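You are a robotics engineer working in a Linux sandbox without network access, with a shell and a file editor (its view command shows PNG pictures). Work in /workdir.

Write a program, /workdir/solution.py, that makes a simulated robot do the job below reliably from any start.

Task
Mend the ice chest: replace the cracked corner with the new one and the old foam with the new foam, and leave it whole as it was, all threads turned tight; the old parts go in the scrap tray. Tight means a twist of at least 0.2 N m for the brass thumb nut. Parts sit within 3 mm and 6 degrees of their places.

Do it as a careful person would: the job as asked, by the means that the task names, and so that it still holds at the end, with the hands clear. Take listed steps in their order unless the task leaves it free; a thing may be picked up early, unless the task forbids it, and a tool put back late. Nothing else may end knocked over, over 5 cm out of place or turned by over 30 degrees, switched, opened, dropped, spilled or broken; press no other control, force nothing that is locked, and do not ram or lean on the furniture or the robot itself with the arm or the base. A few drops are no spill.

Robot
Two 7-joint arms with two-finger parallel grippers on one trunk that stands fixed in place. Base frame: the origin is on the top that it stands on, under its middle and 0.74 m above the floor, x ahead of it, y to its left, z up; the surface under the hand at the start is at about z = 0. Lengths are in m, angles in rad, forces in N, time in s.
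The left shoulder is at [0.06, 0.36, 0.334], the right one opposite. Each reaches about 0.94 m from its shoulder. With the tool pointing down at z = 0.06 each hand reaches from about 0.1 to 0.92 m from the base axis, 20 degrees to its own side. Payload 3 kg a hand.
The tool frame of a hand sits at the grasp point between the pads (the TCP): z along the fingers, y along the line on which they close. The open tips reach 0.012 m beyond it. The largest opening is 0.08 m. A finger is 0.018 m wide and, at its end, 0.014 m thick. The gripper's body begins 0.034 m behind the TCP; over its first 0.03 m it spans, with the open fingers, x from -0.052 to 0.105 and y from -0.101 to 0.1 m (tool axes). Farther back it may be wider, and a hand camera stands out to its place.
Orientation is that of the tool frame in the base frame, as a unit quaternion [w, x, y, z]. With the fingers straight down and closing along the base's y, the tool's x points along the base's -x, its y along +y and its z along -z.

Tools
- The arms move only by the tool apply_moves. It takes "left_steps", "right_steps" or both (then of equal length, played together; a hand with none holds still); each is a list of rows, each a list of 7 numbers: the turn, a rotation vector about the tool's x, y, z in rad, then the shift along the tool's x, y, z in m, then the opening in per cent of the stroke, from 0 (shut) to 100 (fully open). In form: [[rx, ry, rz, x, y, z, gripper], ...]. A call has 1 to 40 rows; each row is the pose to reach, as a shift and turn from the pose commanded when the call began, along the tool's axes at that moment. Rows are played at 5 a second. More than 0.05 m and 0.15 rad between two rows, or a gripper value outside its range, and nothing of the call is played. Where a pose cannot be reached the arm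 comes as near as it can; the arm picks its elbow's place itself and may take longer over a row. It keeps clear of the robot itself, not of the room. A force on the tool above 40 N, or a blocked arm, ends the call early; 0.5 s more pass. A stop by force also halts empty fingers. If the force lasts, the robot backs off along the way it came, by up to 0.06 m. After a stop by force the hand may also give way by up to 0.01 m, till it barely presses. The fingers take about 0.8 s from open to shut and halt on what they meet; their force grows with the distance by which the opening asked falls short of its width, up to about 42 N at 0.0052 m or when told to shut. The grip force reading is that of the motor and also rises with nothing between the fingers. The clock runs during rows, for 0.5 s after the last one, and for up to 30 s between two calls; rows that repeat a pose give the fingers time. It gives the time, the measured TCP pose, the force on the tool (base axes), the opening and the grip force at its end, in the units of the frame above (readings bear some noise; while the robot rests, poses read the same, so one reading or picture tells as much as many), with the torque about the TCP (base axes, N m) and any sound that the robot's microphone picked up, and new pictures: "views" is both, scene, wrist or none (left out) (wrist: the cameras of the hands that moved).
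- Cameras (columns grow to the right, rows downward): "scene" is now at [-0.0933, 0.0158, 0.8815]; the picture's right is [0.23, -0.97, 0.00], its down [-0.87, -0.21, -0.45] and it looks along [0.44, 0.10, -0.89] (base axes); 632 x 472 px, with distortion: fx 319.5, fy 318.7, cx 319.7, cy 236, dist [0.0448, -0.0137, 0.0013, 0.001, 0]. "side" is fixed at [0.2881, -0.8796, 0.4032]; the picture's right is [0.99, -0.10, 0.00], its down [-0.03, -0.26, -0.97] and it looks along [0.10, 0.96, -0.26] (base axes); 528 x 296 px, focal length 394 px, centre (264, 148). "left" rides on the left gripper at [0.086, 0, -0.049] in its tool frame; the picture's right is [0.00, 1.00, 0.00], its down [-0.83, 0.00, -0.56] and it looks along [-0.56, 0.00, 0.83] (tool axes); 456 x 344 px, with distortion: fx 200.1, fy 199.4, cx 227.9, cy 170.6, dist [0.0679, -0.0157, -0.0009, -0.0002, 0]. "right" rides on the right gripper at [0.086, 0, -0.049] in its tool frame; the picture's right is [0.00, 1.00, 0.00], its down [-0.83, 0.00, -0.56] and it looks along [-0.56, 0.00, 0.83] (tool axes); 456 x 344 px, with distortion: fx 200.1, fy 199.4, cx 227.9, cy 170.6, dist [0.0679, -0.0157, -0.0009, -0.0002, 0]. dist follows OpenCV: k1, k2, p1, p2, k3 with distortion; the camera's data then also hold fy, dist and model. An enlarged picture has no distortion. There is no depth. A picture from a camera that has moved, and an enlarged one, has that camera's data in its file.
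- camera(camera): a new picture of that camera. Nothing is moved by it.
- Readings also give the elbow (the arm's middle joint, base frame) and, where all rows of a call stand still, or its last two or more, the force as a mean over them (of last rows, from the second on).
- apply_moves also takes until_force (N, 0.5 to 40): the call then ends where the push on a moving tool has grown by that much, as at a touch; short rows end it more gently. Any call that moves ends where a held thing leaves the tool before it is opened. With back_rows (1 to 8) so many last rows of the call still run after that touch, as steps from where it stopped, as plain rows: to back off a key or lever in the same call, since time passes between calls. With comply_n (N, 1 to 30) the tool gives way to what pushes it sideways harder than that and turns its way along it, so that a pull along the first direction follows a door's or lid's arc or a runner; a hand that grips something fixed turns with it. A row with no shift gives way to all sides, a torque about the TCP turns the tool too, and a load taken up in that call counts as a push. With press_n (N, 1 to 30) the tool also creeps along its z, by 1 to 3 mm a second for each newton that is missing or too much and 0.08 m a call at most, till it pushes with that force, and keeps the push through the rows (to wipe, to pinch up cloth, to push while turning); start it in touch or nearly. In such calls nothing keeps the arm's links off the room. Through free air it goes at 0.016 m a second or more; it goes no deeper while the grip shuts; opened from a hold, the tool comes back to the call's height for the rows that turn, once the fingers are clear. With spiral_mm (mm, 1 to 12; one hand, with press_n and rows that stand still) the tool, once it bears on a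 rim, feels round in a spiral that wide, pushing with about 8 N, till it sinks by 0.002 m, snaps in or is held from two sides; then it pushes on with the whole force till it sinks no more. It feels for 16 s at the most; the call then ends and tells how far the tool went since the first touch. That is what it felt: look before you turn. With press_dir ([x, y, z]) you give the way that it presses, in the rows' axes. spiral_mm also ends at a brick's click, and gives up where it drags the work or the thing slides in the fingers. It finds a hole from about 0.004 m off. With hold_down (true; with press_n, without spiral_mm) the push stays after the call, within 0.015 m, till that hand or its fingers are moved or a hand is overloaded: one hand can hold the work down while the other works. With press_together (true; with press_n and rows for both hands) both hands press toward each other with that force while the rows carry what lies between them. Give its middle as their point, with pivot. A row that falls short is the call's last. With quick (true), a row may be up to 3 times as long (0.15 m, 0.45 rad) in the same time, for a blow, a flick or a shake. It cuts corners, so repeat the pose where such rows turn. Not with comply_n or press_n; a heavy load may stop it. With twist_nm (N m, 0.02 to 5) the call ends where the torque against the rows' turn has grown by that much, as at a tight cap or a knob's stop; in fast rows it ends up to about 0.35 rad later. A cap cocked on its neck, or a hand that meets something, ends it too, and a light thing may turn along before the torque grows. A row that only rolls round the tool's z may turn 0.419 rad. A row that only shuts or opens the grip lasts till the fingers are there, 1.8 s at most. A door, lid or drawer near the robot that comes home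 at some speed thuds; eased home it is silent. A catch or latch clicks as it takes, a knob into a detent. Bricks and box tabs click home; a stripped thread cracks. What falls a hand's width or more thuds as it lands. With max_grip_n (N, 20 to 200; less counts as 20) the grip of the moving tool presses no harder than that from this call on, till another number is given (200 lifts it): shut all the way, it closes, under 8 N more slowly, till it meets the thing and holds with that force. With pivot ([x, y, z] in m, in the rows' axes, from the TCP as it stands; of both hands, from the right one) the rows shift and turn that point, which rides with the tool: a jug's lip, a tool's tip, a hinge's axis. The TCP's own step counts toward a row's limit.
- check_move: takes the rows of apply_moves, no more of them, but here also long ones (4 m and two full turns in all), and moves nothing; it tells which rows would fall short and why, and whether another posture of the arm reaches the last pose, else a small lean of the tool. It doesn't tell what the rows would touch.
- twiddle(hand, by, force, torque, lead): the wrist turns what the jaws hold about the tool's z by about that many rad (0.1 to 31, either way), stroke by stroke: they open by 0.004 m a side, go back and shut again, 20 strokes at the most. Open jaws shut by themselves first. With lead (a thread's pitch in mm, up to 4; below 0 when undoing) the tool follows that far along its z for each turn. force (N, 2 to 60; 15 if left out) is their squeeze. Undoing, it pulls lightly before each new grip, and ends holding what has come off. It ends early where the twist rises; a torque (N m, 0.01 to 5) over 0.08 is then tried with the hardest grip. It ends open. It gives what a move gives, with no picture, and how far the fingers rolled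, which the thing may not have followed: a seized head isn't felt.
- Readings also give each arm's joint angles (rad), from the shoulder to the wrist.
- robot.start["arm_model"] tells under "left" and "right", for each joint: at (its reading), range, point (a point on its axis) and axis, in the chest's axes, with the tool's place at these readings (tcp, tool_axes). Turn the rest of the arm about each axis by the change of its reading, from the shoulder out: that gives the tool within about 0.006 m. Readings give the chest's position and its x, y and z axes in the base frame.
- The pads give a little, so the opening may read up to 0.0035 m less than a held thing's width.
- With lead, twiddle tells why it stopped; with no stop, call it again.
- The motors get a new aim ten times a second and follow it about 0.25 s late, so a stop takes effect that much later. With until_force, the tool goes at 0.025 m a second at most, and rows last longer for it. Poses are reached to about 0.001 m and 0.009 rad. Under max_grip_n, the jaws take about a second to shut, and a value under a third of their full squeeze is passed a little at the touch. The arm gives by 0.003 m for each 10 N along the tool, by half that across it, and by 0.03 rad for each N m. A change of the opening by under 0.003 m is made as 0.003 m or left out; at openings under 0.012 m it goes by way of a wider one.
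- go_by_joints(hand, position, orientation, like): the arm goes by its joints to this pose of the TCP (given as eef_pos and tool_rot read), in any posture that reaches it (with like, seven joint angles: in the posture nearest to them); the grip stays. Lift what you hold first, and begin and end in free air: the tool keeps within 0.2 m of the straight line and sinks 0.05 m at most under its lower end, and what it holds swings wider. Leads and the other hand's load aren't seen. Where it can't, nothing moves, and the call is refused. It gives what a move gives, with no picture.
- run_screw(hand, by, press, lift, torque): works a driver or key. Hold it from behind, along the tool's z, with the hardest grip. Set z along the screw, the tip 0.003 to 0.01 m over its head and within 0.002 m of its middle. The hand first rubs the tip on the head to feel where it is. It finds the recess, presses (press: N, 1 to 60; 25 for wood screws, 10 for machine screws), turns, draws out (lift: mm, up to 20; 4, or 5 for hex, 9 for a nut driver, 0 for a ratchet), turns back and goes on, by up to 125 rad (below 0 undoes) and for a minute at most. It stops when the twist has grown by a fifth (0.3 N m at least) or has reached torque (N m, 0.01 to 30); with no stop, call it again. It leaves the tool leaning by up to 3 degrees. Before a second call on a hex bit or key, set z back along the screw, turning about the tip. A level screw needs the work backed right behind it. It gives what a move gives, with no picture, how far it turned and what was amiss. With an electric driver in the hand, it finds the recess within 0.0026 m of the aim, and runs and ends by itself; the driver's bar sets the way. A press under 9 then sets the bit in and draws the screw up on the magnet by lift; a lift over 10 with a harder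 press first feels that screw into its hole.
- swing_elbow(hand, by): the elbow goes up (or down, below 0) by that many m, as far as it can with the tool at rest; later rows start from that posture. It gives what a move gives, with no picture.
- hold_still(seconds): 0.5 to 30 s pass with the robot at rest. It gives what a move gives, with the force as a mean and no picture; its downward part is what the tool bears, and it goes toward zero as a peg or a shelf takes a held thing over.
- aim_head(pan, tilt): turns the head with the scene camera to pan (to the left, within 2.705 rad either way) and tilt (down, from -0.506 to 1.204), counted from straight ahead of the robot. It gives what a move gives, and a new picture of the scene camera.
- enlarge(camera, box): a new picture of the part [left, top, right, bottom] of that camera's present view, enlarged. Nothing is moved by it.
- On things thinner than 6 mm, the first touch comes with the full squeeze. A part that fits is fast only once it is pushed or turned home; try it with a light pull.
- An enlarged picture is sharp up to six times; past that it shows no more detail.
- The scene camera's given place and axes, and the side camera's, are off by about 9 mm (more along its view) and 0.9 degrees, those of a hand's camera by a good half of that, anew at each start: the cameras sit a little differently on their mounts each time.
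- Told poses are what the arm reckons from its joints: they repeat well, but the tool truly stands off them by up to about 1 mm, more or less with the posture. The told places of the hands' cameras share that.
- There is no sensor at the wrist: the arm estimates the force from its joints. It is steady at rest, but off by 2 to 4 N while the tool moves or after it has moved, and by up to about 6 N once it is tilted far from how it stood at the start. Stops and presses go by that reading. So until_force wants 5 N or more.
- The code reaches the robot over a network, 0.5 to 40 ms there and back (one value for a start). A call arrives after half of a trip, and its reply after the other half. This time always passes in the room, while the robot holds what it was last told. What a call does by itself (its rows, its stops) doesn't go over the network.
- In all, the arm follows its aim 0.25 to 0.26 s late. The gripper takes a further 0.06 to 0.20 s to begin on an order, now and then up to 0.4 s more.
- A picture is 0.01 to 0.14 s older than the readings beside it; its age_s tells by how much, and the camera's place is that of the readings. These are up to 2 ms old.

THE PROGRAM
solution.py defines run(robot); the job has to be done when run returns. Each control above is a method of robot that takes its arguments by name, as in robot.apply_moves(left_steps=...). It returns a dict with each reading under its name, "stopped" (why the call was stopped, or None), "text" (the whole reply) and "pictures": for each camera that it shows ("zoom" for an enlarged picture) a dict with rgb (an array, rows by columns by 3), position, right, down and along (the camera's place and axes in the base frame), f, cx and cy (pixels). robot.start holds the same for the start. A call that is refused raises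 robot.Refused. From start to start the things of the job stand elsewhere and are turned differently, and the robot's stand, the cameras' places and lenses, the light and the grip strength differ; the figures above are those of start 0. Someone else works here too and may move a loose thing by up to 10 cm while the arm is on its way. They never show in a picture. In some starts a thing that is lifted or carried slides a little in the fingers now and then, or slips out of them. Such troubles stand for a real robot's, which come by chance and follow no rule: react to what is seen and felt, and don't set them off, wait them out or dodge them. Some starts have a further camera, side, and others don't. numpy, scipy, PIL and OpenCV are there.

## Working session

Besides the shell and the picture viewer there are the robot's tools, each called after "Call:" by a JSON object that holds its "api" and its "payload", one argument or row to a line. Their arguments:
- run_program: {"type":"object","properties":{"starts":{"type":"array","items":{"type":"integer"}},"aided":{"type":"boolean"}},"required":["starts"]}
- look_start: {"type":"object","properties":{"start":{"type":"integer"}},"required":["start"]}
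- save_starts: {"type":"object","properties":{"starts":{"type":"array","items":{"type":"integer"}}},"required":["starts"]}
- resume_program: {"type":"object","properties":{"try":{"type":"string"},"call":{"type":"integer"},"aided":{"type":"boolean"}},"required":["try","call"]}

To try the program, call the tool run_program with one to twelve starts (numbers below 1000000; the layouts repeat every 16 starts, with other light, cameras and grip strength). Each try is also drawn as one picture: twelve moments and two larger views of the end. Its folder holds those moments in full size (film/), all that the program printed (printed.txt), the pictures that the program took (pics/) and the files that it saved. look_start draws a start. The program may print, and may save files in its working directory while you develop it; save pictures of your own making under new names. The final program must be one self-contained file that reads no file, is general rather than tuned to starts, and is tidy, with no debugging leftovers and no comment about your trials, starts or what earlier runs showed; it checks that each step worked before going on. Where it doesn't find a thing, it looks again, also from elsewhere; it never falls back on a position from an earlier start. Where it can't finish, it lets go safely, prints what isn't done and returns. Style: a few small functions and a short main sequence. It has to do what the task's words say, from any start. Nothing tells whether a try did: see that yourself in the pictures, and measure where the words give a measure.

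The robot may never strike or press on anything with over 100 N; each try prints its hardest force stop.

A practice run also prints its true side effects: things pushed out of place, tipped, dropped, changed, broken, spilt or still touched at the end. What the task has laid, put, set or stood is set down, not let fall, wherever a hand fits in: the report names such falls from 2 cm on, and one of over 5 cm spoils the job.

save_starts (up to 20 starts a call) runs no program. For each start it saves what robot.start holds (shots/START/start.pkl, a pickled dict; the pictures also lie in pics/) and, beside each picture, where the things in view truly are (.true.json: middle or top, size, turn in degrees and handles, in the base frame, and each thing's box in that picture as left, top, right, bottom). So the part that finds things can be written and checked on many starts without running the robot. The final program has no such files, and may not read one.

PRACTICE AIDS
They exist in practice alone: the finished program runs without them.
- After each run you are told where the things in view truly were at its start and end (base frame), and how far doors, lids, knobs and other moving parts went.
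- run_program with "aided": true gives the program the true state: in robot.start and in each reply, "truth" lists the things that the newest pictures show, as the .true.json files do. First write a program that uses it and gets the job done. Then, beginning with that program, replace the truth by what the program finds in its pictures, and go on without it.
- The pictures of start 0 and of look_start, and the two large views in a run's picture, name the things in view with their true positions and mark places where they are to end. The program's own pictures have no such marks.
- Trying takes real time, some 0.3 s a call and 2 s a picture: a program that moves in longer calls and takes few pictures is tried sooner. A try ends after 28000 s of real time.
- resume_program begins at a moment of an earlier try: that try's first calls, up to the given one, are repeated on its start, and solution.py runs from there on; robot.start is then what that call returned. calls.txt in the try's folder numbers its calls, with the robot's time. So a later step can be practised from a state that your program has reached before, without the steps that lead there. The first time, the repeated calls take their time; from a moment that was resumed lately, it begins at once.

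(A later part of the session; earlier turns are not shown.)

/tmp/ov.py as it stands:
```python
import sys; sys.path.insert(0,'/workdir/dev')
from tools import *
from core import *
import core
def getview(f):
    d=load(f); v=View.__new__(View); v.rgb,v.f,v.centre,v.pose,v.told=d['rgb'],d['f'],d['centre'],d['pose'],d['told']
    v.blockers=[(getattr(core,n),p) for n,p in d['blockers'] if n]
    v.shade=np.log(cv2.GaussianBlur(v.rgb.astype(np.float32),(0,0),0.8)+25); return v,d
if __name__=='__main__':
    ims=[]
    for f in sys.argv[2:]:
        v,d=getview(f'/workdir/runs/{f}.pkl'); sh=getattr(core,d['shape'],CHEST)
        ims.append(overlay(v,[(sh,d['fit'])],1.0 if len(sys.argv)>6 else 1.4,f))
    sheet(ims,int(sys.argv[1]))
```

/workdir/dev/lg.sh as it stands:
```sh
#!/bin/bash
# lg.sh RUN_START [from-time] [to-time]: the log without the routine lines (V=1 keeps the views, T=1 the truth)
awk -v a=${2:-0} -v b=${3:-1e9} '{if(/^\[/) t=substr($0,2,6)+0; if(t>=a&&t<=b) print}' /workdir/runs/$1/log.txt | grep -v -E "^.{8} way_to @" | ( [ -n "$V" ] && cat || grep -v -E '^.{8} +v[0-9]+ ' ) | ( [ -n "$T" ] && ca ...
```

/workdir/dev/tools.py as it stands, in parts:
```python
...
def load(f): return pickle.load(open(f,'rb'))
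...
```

```bash
cd /workdir; python dev/eps.py 015_start{192,193,194,196,197,199,200,202,204,205,206,207} | cut -c1-330
```

```text
== 015_start192

290 thumb nut: R
  490 DROP mb nut 2/30 put(420,155,152 l0) R put(435,210,152 l0) OK
512 clamp bar: R
  523 DROP mp bar 1/13 put(369,145,155 l0) R put(410,263,152 l0) OK
560 old foam: R
  581 DROP d foam 2/24 put(330,98,124 l28) R x R put(452,-163,4 l0) OK
607 new foam: R x R
  629 DROP w foam 1/26 put(220,152,0 l0) R
  642 DROP w foam 5/24 put(243,148,0 l0) R put(331,114,117 l0) OK
668 new corner: R
  686 DROP corner 1/24 put(141,104,25 l180) - Lr x - Rr
  810 DROP corner 5/18 put(144,44,25 l180) - Lr put(146,-11,34 l90) - Rr put(188,-31,24 l22) R put(330,114,153 l0) OK
974 thumb nut: R
  987 DROP mb nut 5/8 put(341,180,170 l0) R put(340,179,170 l0) OK
1042 thumb nut: R
  1053 DROP mb nut 1/10 put(435,210,152 l0) R
  1067 DROP mb nut 5/10 put(408,137,152 l0) - - R~r x - - R~r x - - R~r put(137,103,1 l0) R put(397,112,164 l1) OK
== 015_start193

527 clamp bar: R
  539 DROP mp bar 2/27 put(237,54,155 l1) R
  554 DROP mp bar 1/25 put(237,54,155 l1) R put(200,166,152 l0) OK
576 ked corner: R
  592 DROP corner 5/21 ? ? put(356,193,33 l90) - R~ ? ? x L ? ? ? ? ? ? ? ? ? ? ? ? ? ? x - R~ ? ? ? ? ? ? ? ? ? ? ? ? ? ? ? ? ? ? x - R~ ? ? ? x - - - - FAILED@1698[d gets at the cracked corner]
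1726 old foam: R
  1751 DROP d foam 5/22 put(516,66,20 l90) - R~
  1778 DROP d foam 1/19 put(528,59,20 l90) R put(442,-210,25 l90) OK
1806 new foam: R
  1826 DROP w foam 8/23 put(374,205,20 l90) - Lr put(489,278,21 l90) - Rr put(482,281,21 l91) - Rr put(438,277,21 l90) - Rr put(445,303,20 l90) - Rr put(455,286,20 l91) - Rr
  1993 DROP w foam 2/12 put(510,319,20 l90) - Rr put(524,261,21 l90) - Rr put(518,275,0 l0) R put(221,-3,116 l0) OK
2065 new corner: L
  2102 DROP corner 3/40 ? put(167,-261,32 l22) - - L~r x L x - - L~r x - - L~r x - - L~r x - - L~r x - - L~r x - - L~r x - - L~r x - - L~r x - - L~r x - - L~r x - - L~r x FAILED@2283[er does not get to its place]
2297 clamp bar: R
  2322 DROP mp bar 12/26 ? put(231,88,149 l4) - - - FAILED@2337[o hand gets at the clamp bar]
2352 thumb nut: R x R put(190,56,170 l0) OK
== 015_start194

82 thumb nut: - - FAILED@82[o hand gets at the thumb nut]
== 015_start196

313 thumb nut: R
  507 DROP mb nut 1/33 put(265,129,170 l0) R put(307,225,152 l0) OK
576 clamp bar: R SLIP put(242,198,152 l0) - R~ x - - - - FAILED@592[o hand gets at the clamp bar]
606 ked corner: R
  631 DROP corner 5/25 ? ? ? ? put(255,-215,24 l90) R x R x R x R x R x R x R x R x R x R x R x R x R x FAILED@772[er does not get to its place]
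818 new foam: R x - Lr put(486,421,20 l91) - Lr
  916 DROP w foam 4/30 put(534,420,20 l90) - Lr put(511,397,20 l89) - Lr
  957 DROP w foam 2/27 put(522,424,20 l90) - Lr put(526,458,0 l0) L put(197,136,117 l0) OK
1018 new corner: R x R put(197,135,153 l0) OK
1086 clamp bar: - - - FAILED@1086[o hand gets at the clamp bar]
1129 thumb nut: R SLIP
  1141 DROP mb nut 5/10 put(300,203,152 l0) R
  1155 DROP mb nut 3/9 put(285,176,159 l2) R put(264,129,170 l0) OK
== 015_start197

117 thumb nut: R
  324 DROP mb nut 4/36 put(343,155,152 l0) R put(339,175,152 l0) OK
574 old foam: R
  598 DROP d foam 13/24 put(472,-138,24 l90) R put(481,-146,24 l91) OK
629 new foam: R x R
  653 DROP w foam 5/19 put(288,-20,16 l87) - - - FAILED@653[no hand gets at the new foam]
669 new corner: R
  694 DROP corner 15/21 ? ? ? ? ? ? ? ? ? ? ? ? ? ? ? ? ? ? ? FAILED@1232[e new corner cannot be found]
1273 clamp bar: R
  1298 DROP mp bar 2/12 put(338,207,182 l106) - - R~r x - - - FAILED@1308[o hand gets at the clamp bar]
1331 thumb nut: R x R x R x R x R x R
  1388 DROP mb nut 2/9 put(325,171,152 l0) R
  1403 DROP mb nut 5/13 put(313,164,152 l0) R put(294,154,152 l0) R SLIP put(294,153,155 l1) R put(294,154,152 l0) R put(294,154,152 l0) R put(293,154,152 l0) R put(294,154,152 l0) R put(293,154,152 l0) FAILED@1526[ut does not get to its place]
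1541 thumb nut: R x R x R x R x R x R x R x R x R x R x R x R x R x R x FAILED@1645[ut does not get to its place]
== 015_start199

279 thumb nut: R
  476 DROP mb nut 16/33 put(339,144,152 l0) R put(364,184,152 l0) OK
497 clamp bar: R
  509 DROP mp bar 4/13 put(307,164,150 l13) - - - - FAILED@509[o hand gets at the clamp bar]
567 old foam: R
  586 DROP d foam 3/30 put(66,120,0 l0) R
  618 DROP d foam 10/38 put(214,-103,20 l90) L put(422,-240,25 l90) OK
691 new foam: R x R
  735 DROP w foam 4/18 put(325,-64,21 l77) - Rr x - Rr x - Rr x - Rr x - Rr x - Rr x - Rr x - Rr x - Rr x - Rr x - Rr x - Rr x FAILED@811[am does not get to its place]
880 clamp bar: - - - FAILED@880[o hand gets at the clamp bar]
893 thumb nut: R
  916 DROP mb nut 4/14 put(296,191,164 l90) - - R~r ? x - - R~r ? x - - - FAILED@1003[o hand gets at the thumb nut]
1013 thumb nut: R
  1038 DROP mb nut 4/10 put(334,134,161 l1) R put(310,93,170 l0) OK
== 015_start200

505 clamp bar: R
  517 DROP mp bar 1/13 put(191,75,154 l7) R
  531 DROP mp bar 12/14 ? put(243,188,151 l5) - - OK
544 ked corner: R SLIP
  574 DROP corner 15/27 ? ? ? put(150,32,168 l22) R put(457,-169,28 l22) OK
658 old foam: R
  681 DROP d foam 15/31 put(362,-79,0 l0) R put(463,-270,4 l1) OK
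736 new corner: L
  798 DROP corner 3/33 put(211,-195,25 l22) L put(154,45,153 l0) OK
830 clamp bar: - - - FAILED@830[o hand gets at the clamp bar]
845 thumb nut: R
  868 DROP mb nut 4/8 put(195,124,152 l0) R
  882 DROP mb nut 1/12 put(195,124,152 l0) R put(166,112,152 l0) R put(166,111,152 l0) R put(166,112,152 l0) R put(166,109,156 l2) R put(164,112,154 l8) R put(165,112,152 l0) R put(166,111,152 l0) R put(166,111,152 l0) R put(166,112,152 l0) R put(166,109,156 l2) R put(166,110,156 l1) R put(166,111,152 l0) FAILED@1098[ut does not
== 015_start202

529 clamp bar: R
  541 DROP mp bar 4/13 put(287,289,160 l90) - - - R~r put(132,-1,8 l75) - - - R~r put(187,-42,8 l78) - - - R~r
  611 DROP mp bar 8/10 put(167,-2,-6 l24) - - - - FAILED@611[o hand gets at the clamp bar]
630 ked corner: R
  656 DROP corner 3/28 put(379,116,27 l179) - - - - FAILED@656[d gets at the cracked corner]
681 old foam: R
  710 DROP d foam 4/28 put(250,222,152 l0) R
  726 DROP d foam 1/25 put(253,223,152 l0) R put(456,-54,4 l0) OK
755 new foam: R x R
  775 DROP w foam 1/23 put(452,161,0 l0) R
  787 DROP w foam 4/23 put(431,173,0 l0) R put(221,235,116 l0) OK
811 new corner: R x R
  841 DROP corner 4/40 put(192,99,25 l180) - Rr x - Lr put(162,-168,25 l180) - Rr
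  996 DROP corner 4/30 put(137,-73,32 l81) - Rr x - Lr SLIP ? put(177,-137,24 l90) - Lr put(202,-147,25 l23) R put(220,235,153 l0) OK
1218 clamp bar: - - - FAILED@1218[o hand gets at the clamp bar]
1231 thumb nut: R
  1256 DROP mb nut 2/9 put(241,315,154 l8) R put(230,301,170 l0) OK
1280 thumb nut: R
  1293 DROP mb nut 3/10 put(299,271,152 l0) R x R
  1312 DROP mb nut 1/15 put(299,272,152 l0) R SLIP put(285,272,152 l0) R put(287,234,170 l0) OK
== 015_start204

83 thumb nut: R
  290 DROP mb nut 10/33 put(231,204,164 l90) - - - L~r ? x R x R x R put(260,207,152 l0) OK
437 thumb nut: R
  635 DROP mb nut 3/33 put(278,122,152 l0) R put(310,169,152 l0) OK
679 ked corner: R
  692 DROP corner 7/25 ? ? ? ? ? ? ? ? ? ? ? ? ? ? ? ? ? ? ? FAILED@1115[acked corner cannot be found]
1212 new corner: R
  1226 DROP corner 5/29 put(237,-172,24 l90) - - R~r
  1275 DROP corner 4/18 put(266,-244,25 l180) - Lr put(266,-247,26 l178) - Lr put(153,-175,34 l90) - Lr put(148,-92,34 l90) - - R~r x - - R~r x - - R~r x - - R~r x - - R~r x - - R~r x - - R~r x - - R~r x - - R~r x FAILED@1905[er does not get to its place]
1918 clamp bar: R
  1941 DROP mp bar 4/12 put(274,192,163 l4) R
  1960 DROP mp bar 5/9 put(237,156,152 l0) R put(222,143,157 l0) OK
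1995 thumb nut: R ? x R
  2026 DROP mb nut 4/10 put(261,127,152 l0) R put(231,100,164 l1) OK
== 015_start205

73 thumb nut: R
  263 DROP mb nut 1/33 ? put(330,56,170 l0) R put(326,104,151 l0) OK
337 thumb nut: R
  527 DROP mb nut 3/24 ? put(426,86,152 l0) R put(371,144,152 l0) OK
580 ked corner: R
  596 DROP corner 8/20 put(443,-45,24 l22) - R~ x - R~ x - R~ x - R~ x - - - - FAILED@638[d gets at the cracked corner]
712 new corner: L
  773 DROP corner 3/33 put(223,-193,26 l89) - Lr
  801 DROP corner 4/35 ? put(148,-160,25 l180) - Rr put(143,-160,27 l180) - Rr put(139,-159,26 l179) - Rr ? put(181,-37,33 l90) - - R~r x - - R~r x - Lr x - Lr x - Lr x - Lr x - Lr x - Rr put(158,-68,25 l90) - - R~r put(180,-126,24 l90) FAILED@1485[er does not get to its place]
1498 clamp bar: R
  1520 DROP mp bar 3/26 put(322,147,151 l4) - - L~r
  1568 DROP mp bar 3/23 put(73,-451,7 l78) - - - FAILED@1568[o hand gets at the clamp bar]
1617 thumb nut: R x R x R x R x R x R x R x R x R x R x R x R x R x R x FAILED@1707[ut does not get to its place]
== 015_start206

82 thumb nut: R
  268 DROP mb nut 2/35 put(283,156,152 l0) R put(288,167,152 l0) OK
292 thumb nut: R
  497 DROP mb nut 4/27 put(299,101,164 l90) - - - R~r
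  520 DROP mb nut 3/32 ? put(330,-77,13 l85) - - - - FAILED@530[o hand gets at the thumb nut]
555 clamp bar: - - FAILED@555[o hand gets at the clamp bar]
== 015_start207

352 thumb nut: R
  538 DROP mb nut 12/35 put(172,31,152 l0) R put(190,95,152 l0) OK
564 clamp bar: R
  576 DROP mp bar 1/13 put(129,23,155 l6) R put(159,144,152 l0) OK
592 ked corner: R
  607 DROP corner 2/31 ? ? put(66,-67,33 l10) - R~ x - R~ x - R~ x - - - - FAILED@683[d gets at the cracked corner]
713 old foam: R
  741 DROP d foam 5/32 ? ? ? ? ? put(94,-12,116 l0) R ? x R ? ? ? ? ? x R ? x R ? x R ? ? x - - - - FAILED@1138[no hand gets at the old foam]
1148 new foam: - - L~r ? x - Rr
  1243 DROP w foam 6/29 put(244,-128,20 l90) - Lr put(444,174,21 l91) - Rr
  1333 DROP w foam 3/20 ? put(502,48,20 l90) - Rr put(524,151,0 l0) R put(97,-12,116 l0) OK
1396 new corner: R
  1410 DROP corner 3/29 put(401,-51,25 l22) R put(96,-12,153 l0) OK
1464 thumb nut: R
  1476 DROP mb nut 5/8 put(98,55,170 l0) R put(100,55,170 l0) OK
1536 thumb nut: R
  1549 DROP mb nut 5/10 put(173,14,152 l0) R put(164,-6,170 l0) OK
```

```bash
cd /workdir; grep -c truth runs/015_start193/log.txt; ls runs/015_start193 | grep -v -E '^(v|state)[0-9]' ; cat dev/drops.py; cat dev/tools.py; T=1 V=1 dev/lg.sh 015_start193 590 760 | cut -c1-150 | head -70
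```

```text
152
calls.txt
film
film.png
log.txt
pics
printed.txt
solution.py
from pl import *
rng=np.random.default_rng(int(sys.argv[1])); res=[]
for n in range(int(sys.argv[2])):
    L=int(rng.integers(16)); sc=setup(L); st=steps(sc); k=eval(sys.argv[3])[n%len(eval(sys.argv[3]))]
    for w,f,part,place in st[:k]: part.pose=place.frame@place.seats[-1 if w.endswith(('second nut off','old foam')) and 0 else 0]
    if k>1: sc.nuts[1].pose=sc.chest.pose@shift(0.005,0.03,DECK)
    if k>4: sc.old_foam.pose=sc.tray.pose@shift(0.05,0,0.004)
    w,f,part,place=st[k]; a=part.pose[:2,3]; b=(place.frame@place.seats[0])[:2,3]
    while True:
        xy=a+(b-a)*rng.random()+rng.normal(0,0.07,2); rests=part.rests[1:7] if part.shape is CORNER else part.rests
        r=int(rng.integers(len(rests)))*(part.shape is not BAR) if part.shape is not FOAM else 1; lv=sc.level(xy); pose=shift(*xy,lv)@turn(z=rng.random()*6.3)@rests[r]
        if xy[0]>0.06 and not any(part.shape.meets(s,inv(shift(z=.001)@pose)@p,0) for s,p in sc.others(part)+sc.furniture) and (lv<0.1 or CHEST.gap(carry(inv(sc.chest.pose),[[*xy,.14]]))[0]<-0.011): break
    part.pose=pose; t=time.time(); gap=BODY.gap(carry(inv(sc.chest.pose),[[*xy,.05]]))[0]
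    print(f'L{L} step{k} rest{r} ({xy[0]:.2f},{xy[1]:.2f},{lv:.3f}) gap {gap:.3f}',mv(sc,part,place),f'{time.time()-t:.0f}s',flush=True)
import pickle, json, glob, numpy as np, cv2, time
from PIL import Image
np.set_printoptions(precision=4, suppress=True, linewidth=200)
def load(f): return pickle.load(open(f,'rb'))
def loadpic(base):
    p=json.load(open(base+'.json')); p={k:(np.array(v) if isinstance(v,list) else v) for k,v in p.items()}
    p['rgb']=np.array(Image.open(base+'.png').convert('RGB')); return p
def overlay(view, items, scale=1.5, text=''):
    im=cv2.resize(view.rgb,None,fx=scale,fy=scale,interpolation=cv2.INTER_CUBIC)
    for k,(shape,pose) in enumerate(items):
        pts=shape.outline(pose,view)[0]
        for u,v in (view.pixels(pts@pose[:3,:3].T+pose[:3,3])+0.5)*scale-0.5:
            cv2.circle(im,(int(round(u)),int(round(v))),1 if scale>1.2 else 0,[(255,0,0),(0,0,255),(0,255,0)][k%3],-1)
    if text: cv2.putText(im,text,(4,16),0,0.5,(0,255,255),1)
    return im
def sheet(ims, cols, out='/tmp/a.png', scale=1):
    h=max(i.shape[0] for i in ims); w=max(i.shape[1] for i in ims); rows=(len(ims)+cols-1)//cols
    W=np.zeros((h*rows,w*cols,3),np.uint8)
    for j,i in enumerate(ims): W[(j//cols)*h:(j//cols)*h+i.shape[0],(j%cols)*w:(j%cols)*w+i.shape[1]]=i
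    if scale!=1: W=cv2.resize(W,None,fx=scale,fy=scale,interpolation=cv2.INTER_AREA)
    Image.fromarray(W).save(out)
def fmt(T):
    return f"{T[:3,3]} yaw={np.degrees(np.arctan2(T[1,0]-T[0,1],T[0,0]+T[1,1])):.2f} tilt={np.degrees(np.arccos(np.clip(T[2,2],-1,1))):.1f}"
[ 592.4] DROP cracked corner step 3 row 5/21 at (285.1,-34.5,234.4) y100.8 l0.4 width 0.0
[ 592.4] find !!!! cracked corner [ 0.3003 -0.0452 0.2292]
[ 592.4] truth old foam 0.222 -0.001 0.144 -59.0 0
[ 592.4] v52 CORNER cr 0.10 sh 0.28 len 0.104 tint 0.08 (217.3,2.4,152.0) y-64.5 l0.0
[ 592.4] v53 CORNER cr 0.10 sh 0.63 len 0.102 tint 0.04 (251.4,0.7,32.7) y-91.8 l90.0
[ 592.4] v53 CORNER cr 0.16 sh 0.61 len 0.113 tint 0.06 (252.0,0.4,34.0) y-89.6 l89.1
[ 592.4] v54 CORNER cr 0.14 sh 0.53 len 0.054 tint 0.36 (571.3,0.3,24.0) y-163.2 l22.5
[ 592.4] v54 CORNER cr 0.29 sh 0.67 len 0.089 tint 0.35 (565.5,-3.3,29.0) y-168.8 l25.1
[ 592.4] v54 CORNER cr 0.30 sh 0.69 len 0.090 tint 0.35 (563.9,-4.6,31.0) y-170.0 l25.0
[ 592.4] v55 CORNER cr 0.64 sh 0.95 len 0.139 tint 0.44 (390.3,243.4,32.7) y99.1 l90.0
[ 592.4] v56 CORNER cr 0.03 sh 0.47 len 0.084 tint 0.02 (334.1,-162.2,25.0) y0.0 l180.0
[ 592.4] v56 CORNER cr 0.09 sh 0.92 len 0.104 tint 0.02 (336.3,-163.7,26.4) y55.3 l175.4
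[ 592.4] v57 CORNER cr 0.05 sh 0.16 len 0.063 tint 0.15 (174.2,-154.6,32.7) y-9.6 l90.0
[ 592.4] v57 CORNER cr 0.05 sh 0.19 len 0.060 tint 0.13 (172.5,-154.7,32.7) y-47.1 l90.0
[ 592.4] spot -> False cracked corner right None cpu23
[ 617.1] v58 CORNER cr 0.05 sh 0.19 len 0.058 tint 0.11 (223.7,4.8,152.0) y-59.6 l0.0
[ 617.1] v58 CORNER cr 0.06 sh 0.26 len 0.044 tint 0.12 (220.5,7.5,148.0) y-59.3 l3.0
[ 617.1] v59 CORNER cr 0.12 sh 0.54 len 0.130 tint 0.04 (372.2,-129.1,32.7) y118.7 l90.0
[ 617.1] v59 CORNER cr 0.14 sh 0.56 len 0.134 tint 0.05 (371.1,-132.2,40.0) y125.9 l92.5
[ 617.1] v59 CORNER cr 0.15 sh 0.60 len 0.058 tint 0.11 (221.7,-1.3,24.5) y-151.5 l90.0
[ 617.1] v59 CORNER cr 0.17 sh 0.69 len 0.062 tint 0.10 (221.6,-1.4,26.0) y-147.6 l80.9
[ 617.1] v60 CORNER cr 0.24 sh 0.25 len 0.196 tint 0.25 (564.7,19.4,24.5) y112.2 l90.0
[ 617.1] v60 CORNER cr 0.27 sh 0.27 len 0.208 tint 0.26 (565.2,19.3,25.9) y101.9 l89.7
[ 617.1] v60 CORNER cr 0.34 sh 0.37 len 0.191 tint 0.33 (545.8,-17.6,44.6) y-120.0 l89.1
[ 617.1] v61 CORNER cr 0.41 sh 0.43 len 0.199 tint 0.18 (328.7,29.2,178.0) y73.4 l0.0
[ 617.1] v61 CORNER cr 0.44 sh 0.45 len 0.201 tint 0.19 (331.2,37.9,170.0) y73.6 l6.5
[ 617.1] v61 CORNER cr 0.47 sh 0.48 len 0.198 tint 0.20 (332.3,42.1,168.4) y73.9 l15.5
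[ 617.1] v62 CORNER cr 0.42 sh 0.56 len 0.154 tint 0.12 (307.6,-163.5,32.7) y62.1 l90.0
[ 617.1] v62 CORNER cr 0.50 sh 1.00 len 0.201 tint 0.06 (312.1,-164.9,32.5) y71.7 l86.9
[ 617.1] v63 CORNER cr 0.22 sh 0.46 len 0.097 tint 0.29 (-7.7,608.7,32.7) y162.2 l90.0
[ 617.1] v63 CORNER cr 0.24 sh 0.45 len 0.111 tint 0.30 (-12.2,610.0,33.4) y160.0 l98.8
[ 617.1] spot -> False cracked corner right None cpu19
[ 637.9] v64 CORNER cr 0.09 sh 0.25 len 0.078 tint 0.11 (221.0,6.4,152.0) y-60.3 l0.0
[ 637.9] v64 CORNER cr 0.10 sh 0.32 len 0.074 tint 0.11 (217.6,10.6,147.8) y-60.4 l4.4
[ 637.9] v65 CORNER cr 0.07 sh 0.45 len 0.222 tint 0.02 (375.9,-169.3,24.5) y87.8 l90.0
[ 637.9] v65 CORNER cr 0.08 sh 0.59 len 0.144 tint 0.02 (224.5,-6.4,25.0) y-153.4 l180.0
[ 637.9] v66 CORNER cr 0.40 sh 0.40 len 0.204 tint 0.31 (555.2,-42.5,32.7) y-116.2 l90.0
[ 637.9] v67 CORNER cr 0.79 sh 0.96 len 0.170 tint 0.39 (356.2,193.3,32.7) y107.2 l90.0
[ 637.9] v68 CORNER cr 0.24 sh 0.37 len 0.149 tint 0.11 (507.1,-209.9,36.7) y-80.8 l90.0
[ 637.9] v69 CORNER cr 0.27 sh 0.35 len 0.154 tint 0.13 (-46.8,-32.4,32.7) y-137.7 l90.0
[ 637.9] v69 CORNER cr 0.41 sh 0.41 len 0.209 tint 0.15 (-39.6,-35.8,39.4) y-136.7 l90.8
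[ 637.9] v70 CORNER cr 0.09 sh 0.36 len 0.125 tint 0.05 (324.6,-164.9,25.0) y0.0 l180.0
[ 637.9] v70 CORNER cr 0.19 sh 0.50 len 0.178 tint 0.05 (324.8,-162.9,27.8) y-5.6 l174.6
[ 637.9] v71 CORNER cr 0.22 sh 0.33 len 0.141 tint 0.23 (613.9,-123.5,39.0) y98.6 l0.0
[ 637.9] v71 CORNER cr 0.36 sh 0.41 len 0.180 tint 0.23 (615.8,-123.2,34.5) y98.3 l5.7
[ 637.9] spot -> True cracked corner right (356.2,193.3,32.7) y107.2 l90.0 cpu26
[ 637.9] put -> None (356.2,193.3,32.7) y107.2 l90.0 cpu69
[ 637.9] plan -> none 
[ 637.9] plan -> right loose src (345.4,196.1,62.1) y-150.0 l17.2 roll 1.8 dst (461.6,-177.1,66.1) y105.4 l17.2 seat (42.5,-17.0,36.7) y-90.0 l90.0 
[ 672.7] v72 CORNER cr 0.01 sh 0.27 len 0.118 tint 0.01 (355.4,192.3,32.7) y106.3 l90.0
[ 672.7] find !!!! cracked corner [0.354 0.1749 0.0261]
[ 672.7] v73 CORNER cr 0.26 sh 0.88 len 0.066 tint 0.11 (219.2,-7.1,152.0) y-53.6 l0.0
[ 672.7] v73 CORNER cr 0.30 sh 0.91 len 0.072 tint 0.11 (217.4,-4.0,152.8) y-60.2 l1.0
[ 672.7] v74 CORNER cr 0.00 sh 0.51 len 0.011 tint 0.00 (444.3,224.7,24.5) y-136.5 l90.0
[ 672.7] v75 CORNER cr 0.02 sh 0.10 len 0.042 tint 0.31 (95.4,337.6,24.5) y-115.4 l90.0
[ 672.7] v75 CORNER cr 0.06 sh 0.17 len 0.078 tint 0.32 (94.7,334.7,19.8) y-113.5 l32.9
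[ 672.7] v75 CORNER cr 0.11 sh 0.21 len 0.106 tint 0.31 (98.0,341.9,19.6) y-104.9 l32.1
[ 672.7] v76 CORNER cr 0.29 sh 0.35 len 0.169 tint 0.12 (394.8,169.7,24.5) y-113.4 l90.0
[ 672.7] spot -> False cracked corner right None cpu11
[ 687.2] v77 CORNER cr 0.08 sh 0.24 len 0.093 tint 0.09 (218.2,-6.3,152.0) y-58.2 l0.0
[ 687.2] v77 CORNER cr 0.10 sh 0.35 len 0.093 tint 0.08 (219.2,-9.1,148.7) y-54.1 l7.1
[ 687.2] v78 CORNER cr 0.17 sh 0.69 len 0.132 tint 0.05 (302.0,135.0,32.7) y153.5 l90.0
[ 687.2] v78 CORNER cr 0.24 sh 0.82 len 0.137 tint 0.05 (293.9,141.4,36.9) y128.7 l81.5
[ 687.2] v79 CORNER cr 0.20 sh 0.74 len 0.055 tint 0.43 (303.0,14.2,32.7) y-51.3 l90.0
[ 687.2] v79 CORNER cr 0.21 sh 0.77 len 0.056 tint 0.44 (303.3,14.2,31.6) y-57.0 l91.0
[ 687.2] v80 CORNER cr 0.21 sh 0.24 len 0.182 tint 0.29 (370.4,351.5,24.5) y-171.3 l90.0
[ 687.2] v80 CORNER cr 0.27 sh 0.28 len 0.197 tint 0.28 (368.5,352.5,22.7) y-169.1 l87.0
[ 687.2] v80 CORNER cr 0.29 sh 0.29 len 0.206 tint 0.36 (393.4,347.0,29.7) y179.7 l86.0
[ 687.2] v81 CORNER cr 0.13 sh 0.24 len 0.111 tint 0.41 (97.2,390.0,32.7) y-7.8 l90.0
[ 687.2] v81 CORNER cr 0.24 sh 0.36 len 0.134 tint 0.40 (94.3,391.3,27.8) y0.4 l92.1
```

```bash
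cd /workdir; python /tmp/ov.py 4 015_start193/v062 015_start193/v067 015_start193/v056 015_start193/v055 015_start193/v051 015_start193/v050 015_start193/v070 015_start193/v072; T=1 dev/lg.sh 015_start193 0 700 | grep truth | tail -22
```

```text
[ 385.6] truth brass thumb nut 0.276 0.036 0.172 -78.0 0
[ 458.8] truth ice chest 0.218 0.125 0.089 -60.0 0
[ 458.8] truth clamp bar 0.233 0.047 0.16 -15.0 0
[ 458.8] truth brass thumb nut 0.276 0.036 0.174 85.0 0
[ 458.8] truth cracked corner 0.226 0.017 0.152 -60.0 0
[ 515.2] truth brass thumb nut 0.276 0.036 0.181 64.0 0
[ 519.9] truth brass thumb nut 0.255 0.128 0.185 -53.0 0
[ 521.2] truth brass thumb nut 0.251 0.137 0.184 -66.0 1
[ 522.6] truth brass thumb nut 0.25 0.137 0.183 -66.0 1
[ 524.5] truth brass thumb nut 0.251 0.138 0.158 -66.0 0
[ 535.4] truth clamp bar 0.234 0.047 0.16 -15.0 0
[ 537.0] truth clamp bar 0.237 0.054 0.16 -26.0 0
[ 549.5] truth clamp bar 0.237 0.054 0.159 -26.0 0
[ 551.3] truth clamp bar 0.236 0.054 0.16 -26.0 0
[ 564.0] truth clamp bar 0.237 0.055 0.159 -26.0 0
[ 568.7] truth clamp bar 0.2 0.157 0.189 -143.0 0
[ 569.8] truth clamp bar 0.199 0.165 0.182 -150.0 0
[ 571.5] truth clamp bar 0.198 0.165 0.181 -149.0 0
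[ 573.4] truth clamp bar 0.199 0.165 0.157 -149.0 0
[ 574.9] truth clamp bar 0.199 0.166 0.157 -149.0 0
[ 589.6] truth cracked corner 0.425 -0.287 0.053 160.0 90
[ 592.4] truth old foam 0.222 -0.001 0.144 -59.0 0
```

View /tmp/a.png

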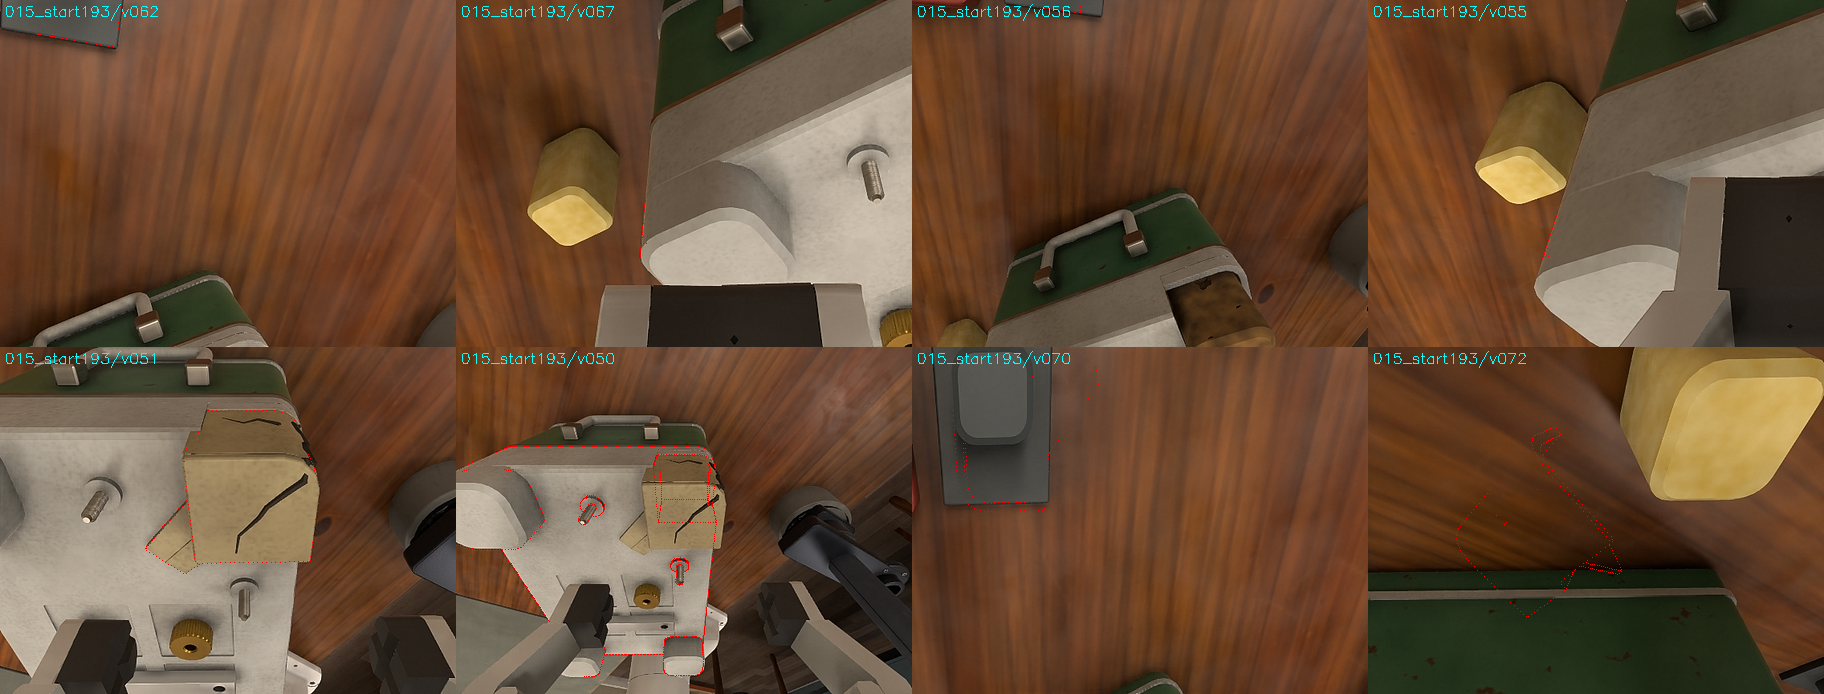

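```bash
cd /workdir; cat dev/pl.py; grep -c truth runs/013_start176/log.txt; ls runs/01[35]_*/v*.pkl | wc -l; du -sh runs; df -h /workdir | tail -1; python - <<'E'
import json,glob
f=sorted(glob.glob('shots/*/pics/*scene*.true.json'))[0]; print(f); 
d=json.load(open(f))
for x in (d if isinstance(d,list) else d.get('things',d)): print(x)
E
```

```text
import sys; sys.path.insert(0,'/workdir/dev')
from tools import *
from core import *
import core
class Fake:
    Refused=KeyError
    def __init__(s,st): s.start=st
    def aim_head(s,**k): return s.start
Hand.reaches=lambda *a: True
Scene.bring_out=lambda s,h: h
def setup(L):
    st=load(f'/workdir/shots/{L}/start.pkl'); sc=Scene(Fake(st))
    tr=json.load(open(glob.glob(f'/workdir/shots/{L}/pics/*scene.true.json')[0])); d={t['name']:t for t in tr['things']}
    T=lambda n: shift(*d[n]['centre'][:2])@turn(z=np.radians(d[n]['yaw']))
    sc.note(sc.chest,T('ice chest')@shift(y=0.0035)); sc.tray.pose=T('scrap tray'); sc.new_foam.pose=T('new foam')
    sc.new_corner.pose=T('new corner')@sc.new_corner.rests[7 if d['new corner']['centre'][2]>0.03 else 1]
    sy=sc.new_corner.pose[1,3]-0.045 if d['new corner']['centre'][2]>0.03 else {0:-0.12,1:-0.235,4:-0.135,7:-0.2,8:-0.235,10:-0.105,12:-0.135,13:-0.235,14:-0.235,15:-0.24}[L]
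    sc.stand.pose=shift(sc.new_corner.pose[0,3] if d['new corner']['centre'][2]>0.03 else 0.33,sy)@turn(z=-np.pi/2)
    sc.furniture.append((LEAFLET,shift(*sc.tray.pose[:2,3]))); sc.right.roll=sc.left.roll=0
    return sc
def topple(part,goal):
    up=goal[2,:3]; rests=part.rests[1:7] if part.shape is CORNER else part.rests
    ups=[r[2,:3] for r in rests]
    if part.shape is FOAM: ups=[np.array(u,float) for u in ((0,0,1),(0,0,-1),(1,0,0),(-1,0,0),(0,1,0),(0,-1,0))]
    if part.shape in (NUT,BAR): ups=[np.array(u,float) for u in ((0,0,1),(0,0,-1),(0,1,0),(0,-1,0))]+([np.array([*up[:2],0])/(np.linalg.norm(up[:2])+1e-9)] if part.shape is NUT else [])
    def tall(u): return np.max(-(part.shape.corners-(part.shape.heart-(0,0,0.004*(part.shape is CORNER))))@u)
    def climb(u): return max(tall((up*(1-a)+u*a)/(np.linalg.norm(up*(1-a)+u*a)+1e-9)) for a in np.linspace(0,1,12))-tall(up)
    u=min(ups,key=lambda u:round(climb(u)/0.0007)-0.4*(u@up)); w=goal[:3,:3]@u; ax=np.cross(w,[0,0,1]); a=np.arctan2(np.linalg.norm(ax),w[2])
    R=turn(*(ax/(np.linalg.norm(ax)+1e-9)*a))@goal; R[:3,3]=0; m=carry(goal,part.shape.middle)
    return shift(m[0],m[1])@part.shape.resting(R)
def mv(sc,part,place,low=False):
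    o=f' |{part.name[-4:]}'
    for k in range(7):
        try: stop,h,g,seat=way_to(sc,part,place) or way_to(sc,part,open_bench(sc,part))
        except Trouble: return o+' FAIL'
        goal=stop.frame@seat; o+=' ~'*(not any(np.allclose(g,x) for x in part.grips))
        o+=f' {h.side[0].upper()}{np.degrees(lean(part.pose@g@DOWN)):.0f}/{np.degrees(lean(goal@g@DOWN)):.0f}'+('' if stop is place else f'>({goal[0,3]:.2f},{goal[1,3]:.2f},{np.degrees(lean(goal)):.0f})')
        if low:
            h.pose,h.width,h.load=part.pose@g,part.opening(g)-0.013,[(part.shape,inv(g))]; part.pose=None; t=time.time()
            w=low_way(sc,h,part,stop.frame@shift(*stop.entry[0])@seat@g); o+=f' top{max(p[2,3] for p in w):.2f},{time.time()-t:.0f}s'; h.load=[]
        part.pose=goal if stop is place else topple(part,goal)
        if stop is place: return o
    return o+' LOOP'
if __name__=='__main__':
  for L in map(int,sys.argv[1:]):
    sc=setup(L); o=f'{L:2d}'; t0=time.time()
    for w,f,part,place in steps(sc): o+=mv(sc,part,place if f is move else on_stud(sc,place),L<2)
    print(o,f'{time.time()-t0:.0f}s',flush=True)
116
3965
4.6G	runs
/dev/vda        252G  6.1G   76G   8% /
shots/0/pics/000_scene.true.json
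{'name': 'ice chest', 'centre': [0.406, 0.22, 0.089], 'size': [0.294, 0.187, 0.177], 'yaw': -95.0, 'tilt': 0, 'foot_top_z': [0.0, 0.177], 'box': [231, 147, 344, 249]}
{'name': 'new corner', 'centre': [0.127, -0.001, 0.016], 'size': [0.077, 0.077, 0.051], 'yaw': -6.0, 'tilt': 22, 'foot_top_z': [-0.028, 0.06], 'box': [328, 299, 361, 325]}
{'name': 'new foam', 'centre': [0.22, 0.151, 0.028], 'size': [0.04, 0.04, 0.056], 'yaw': -117.0, 'tilt': 0, 'foot_top_z': [0.0, 0.056], 'box': [289, 258, 307, 279]}
{'name': 'clamp bar', 'centre': [0.373, 0.148, 0.16], 'size': [0.11, 0.016, 0.009], 'yaw': -50.0, 'tilt': 0, 'foot_top_z': [0.155, 0.164], 'box': [291, 193, 330, 212]}
{'name': 'brass thumb nut', 'centre': [0.344, 0.182, 0.17], 'size': [0.025, 0.025, 0.012], 'yaw': -95.0, 'tilt': 0, 'foot_top_z': [0.164, 0.176], 'box': [291, 200, 301, 210]}
{'name': 'brass thumb nut', 'centre': [0.401, 0.114, 0.17], 'size': [0.025, 0.025, 0.012], 'yaw': -95.0, 'tilt': 0, 'foot_top_z': [0.164, 0.176], 'box': [321, 188, 330, 197]}
{'name': 'cracked corner', 'centre': [0.35, 0.128, 0.152], 'size': [0.077, 0.077, 0.051], 'yaw': -95.0, 'tilt': 0, 'foot_top_z': [0.126, 0.177], 'box': [307, 201, 331, 230]}
{'name': 'corner scrap', 'top': [0.45, -0.116, 0.004], 'size': [0.194, 0.119], 'yaw': -86.0}
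{'name': 'chest leaflet', 'centre': [0.642, -0.175, 0.133], 'size': [0.42, 0.193, 0.265], 'yaw': -88.0, 'tilt': 0, 'foot_top_z': [0.0, 0.265], 'box': [359, 93, 536, 215]}
{'name': 'scrap tray', 'centre': [0.45, -0.116, 0.015], 'size': [0.2, 0.125, 0.03], 'yaw': -86.0, 'tilt': 0, 'foot_top_z': [0.0, 0.03], 'box': [366, 200, 434, 246]}
```

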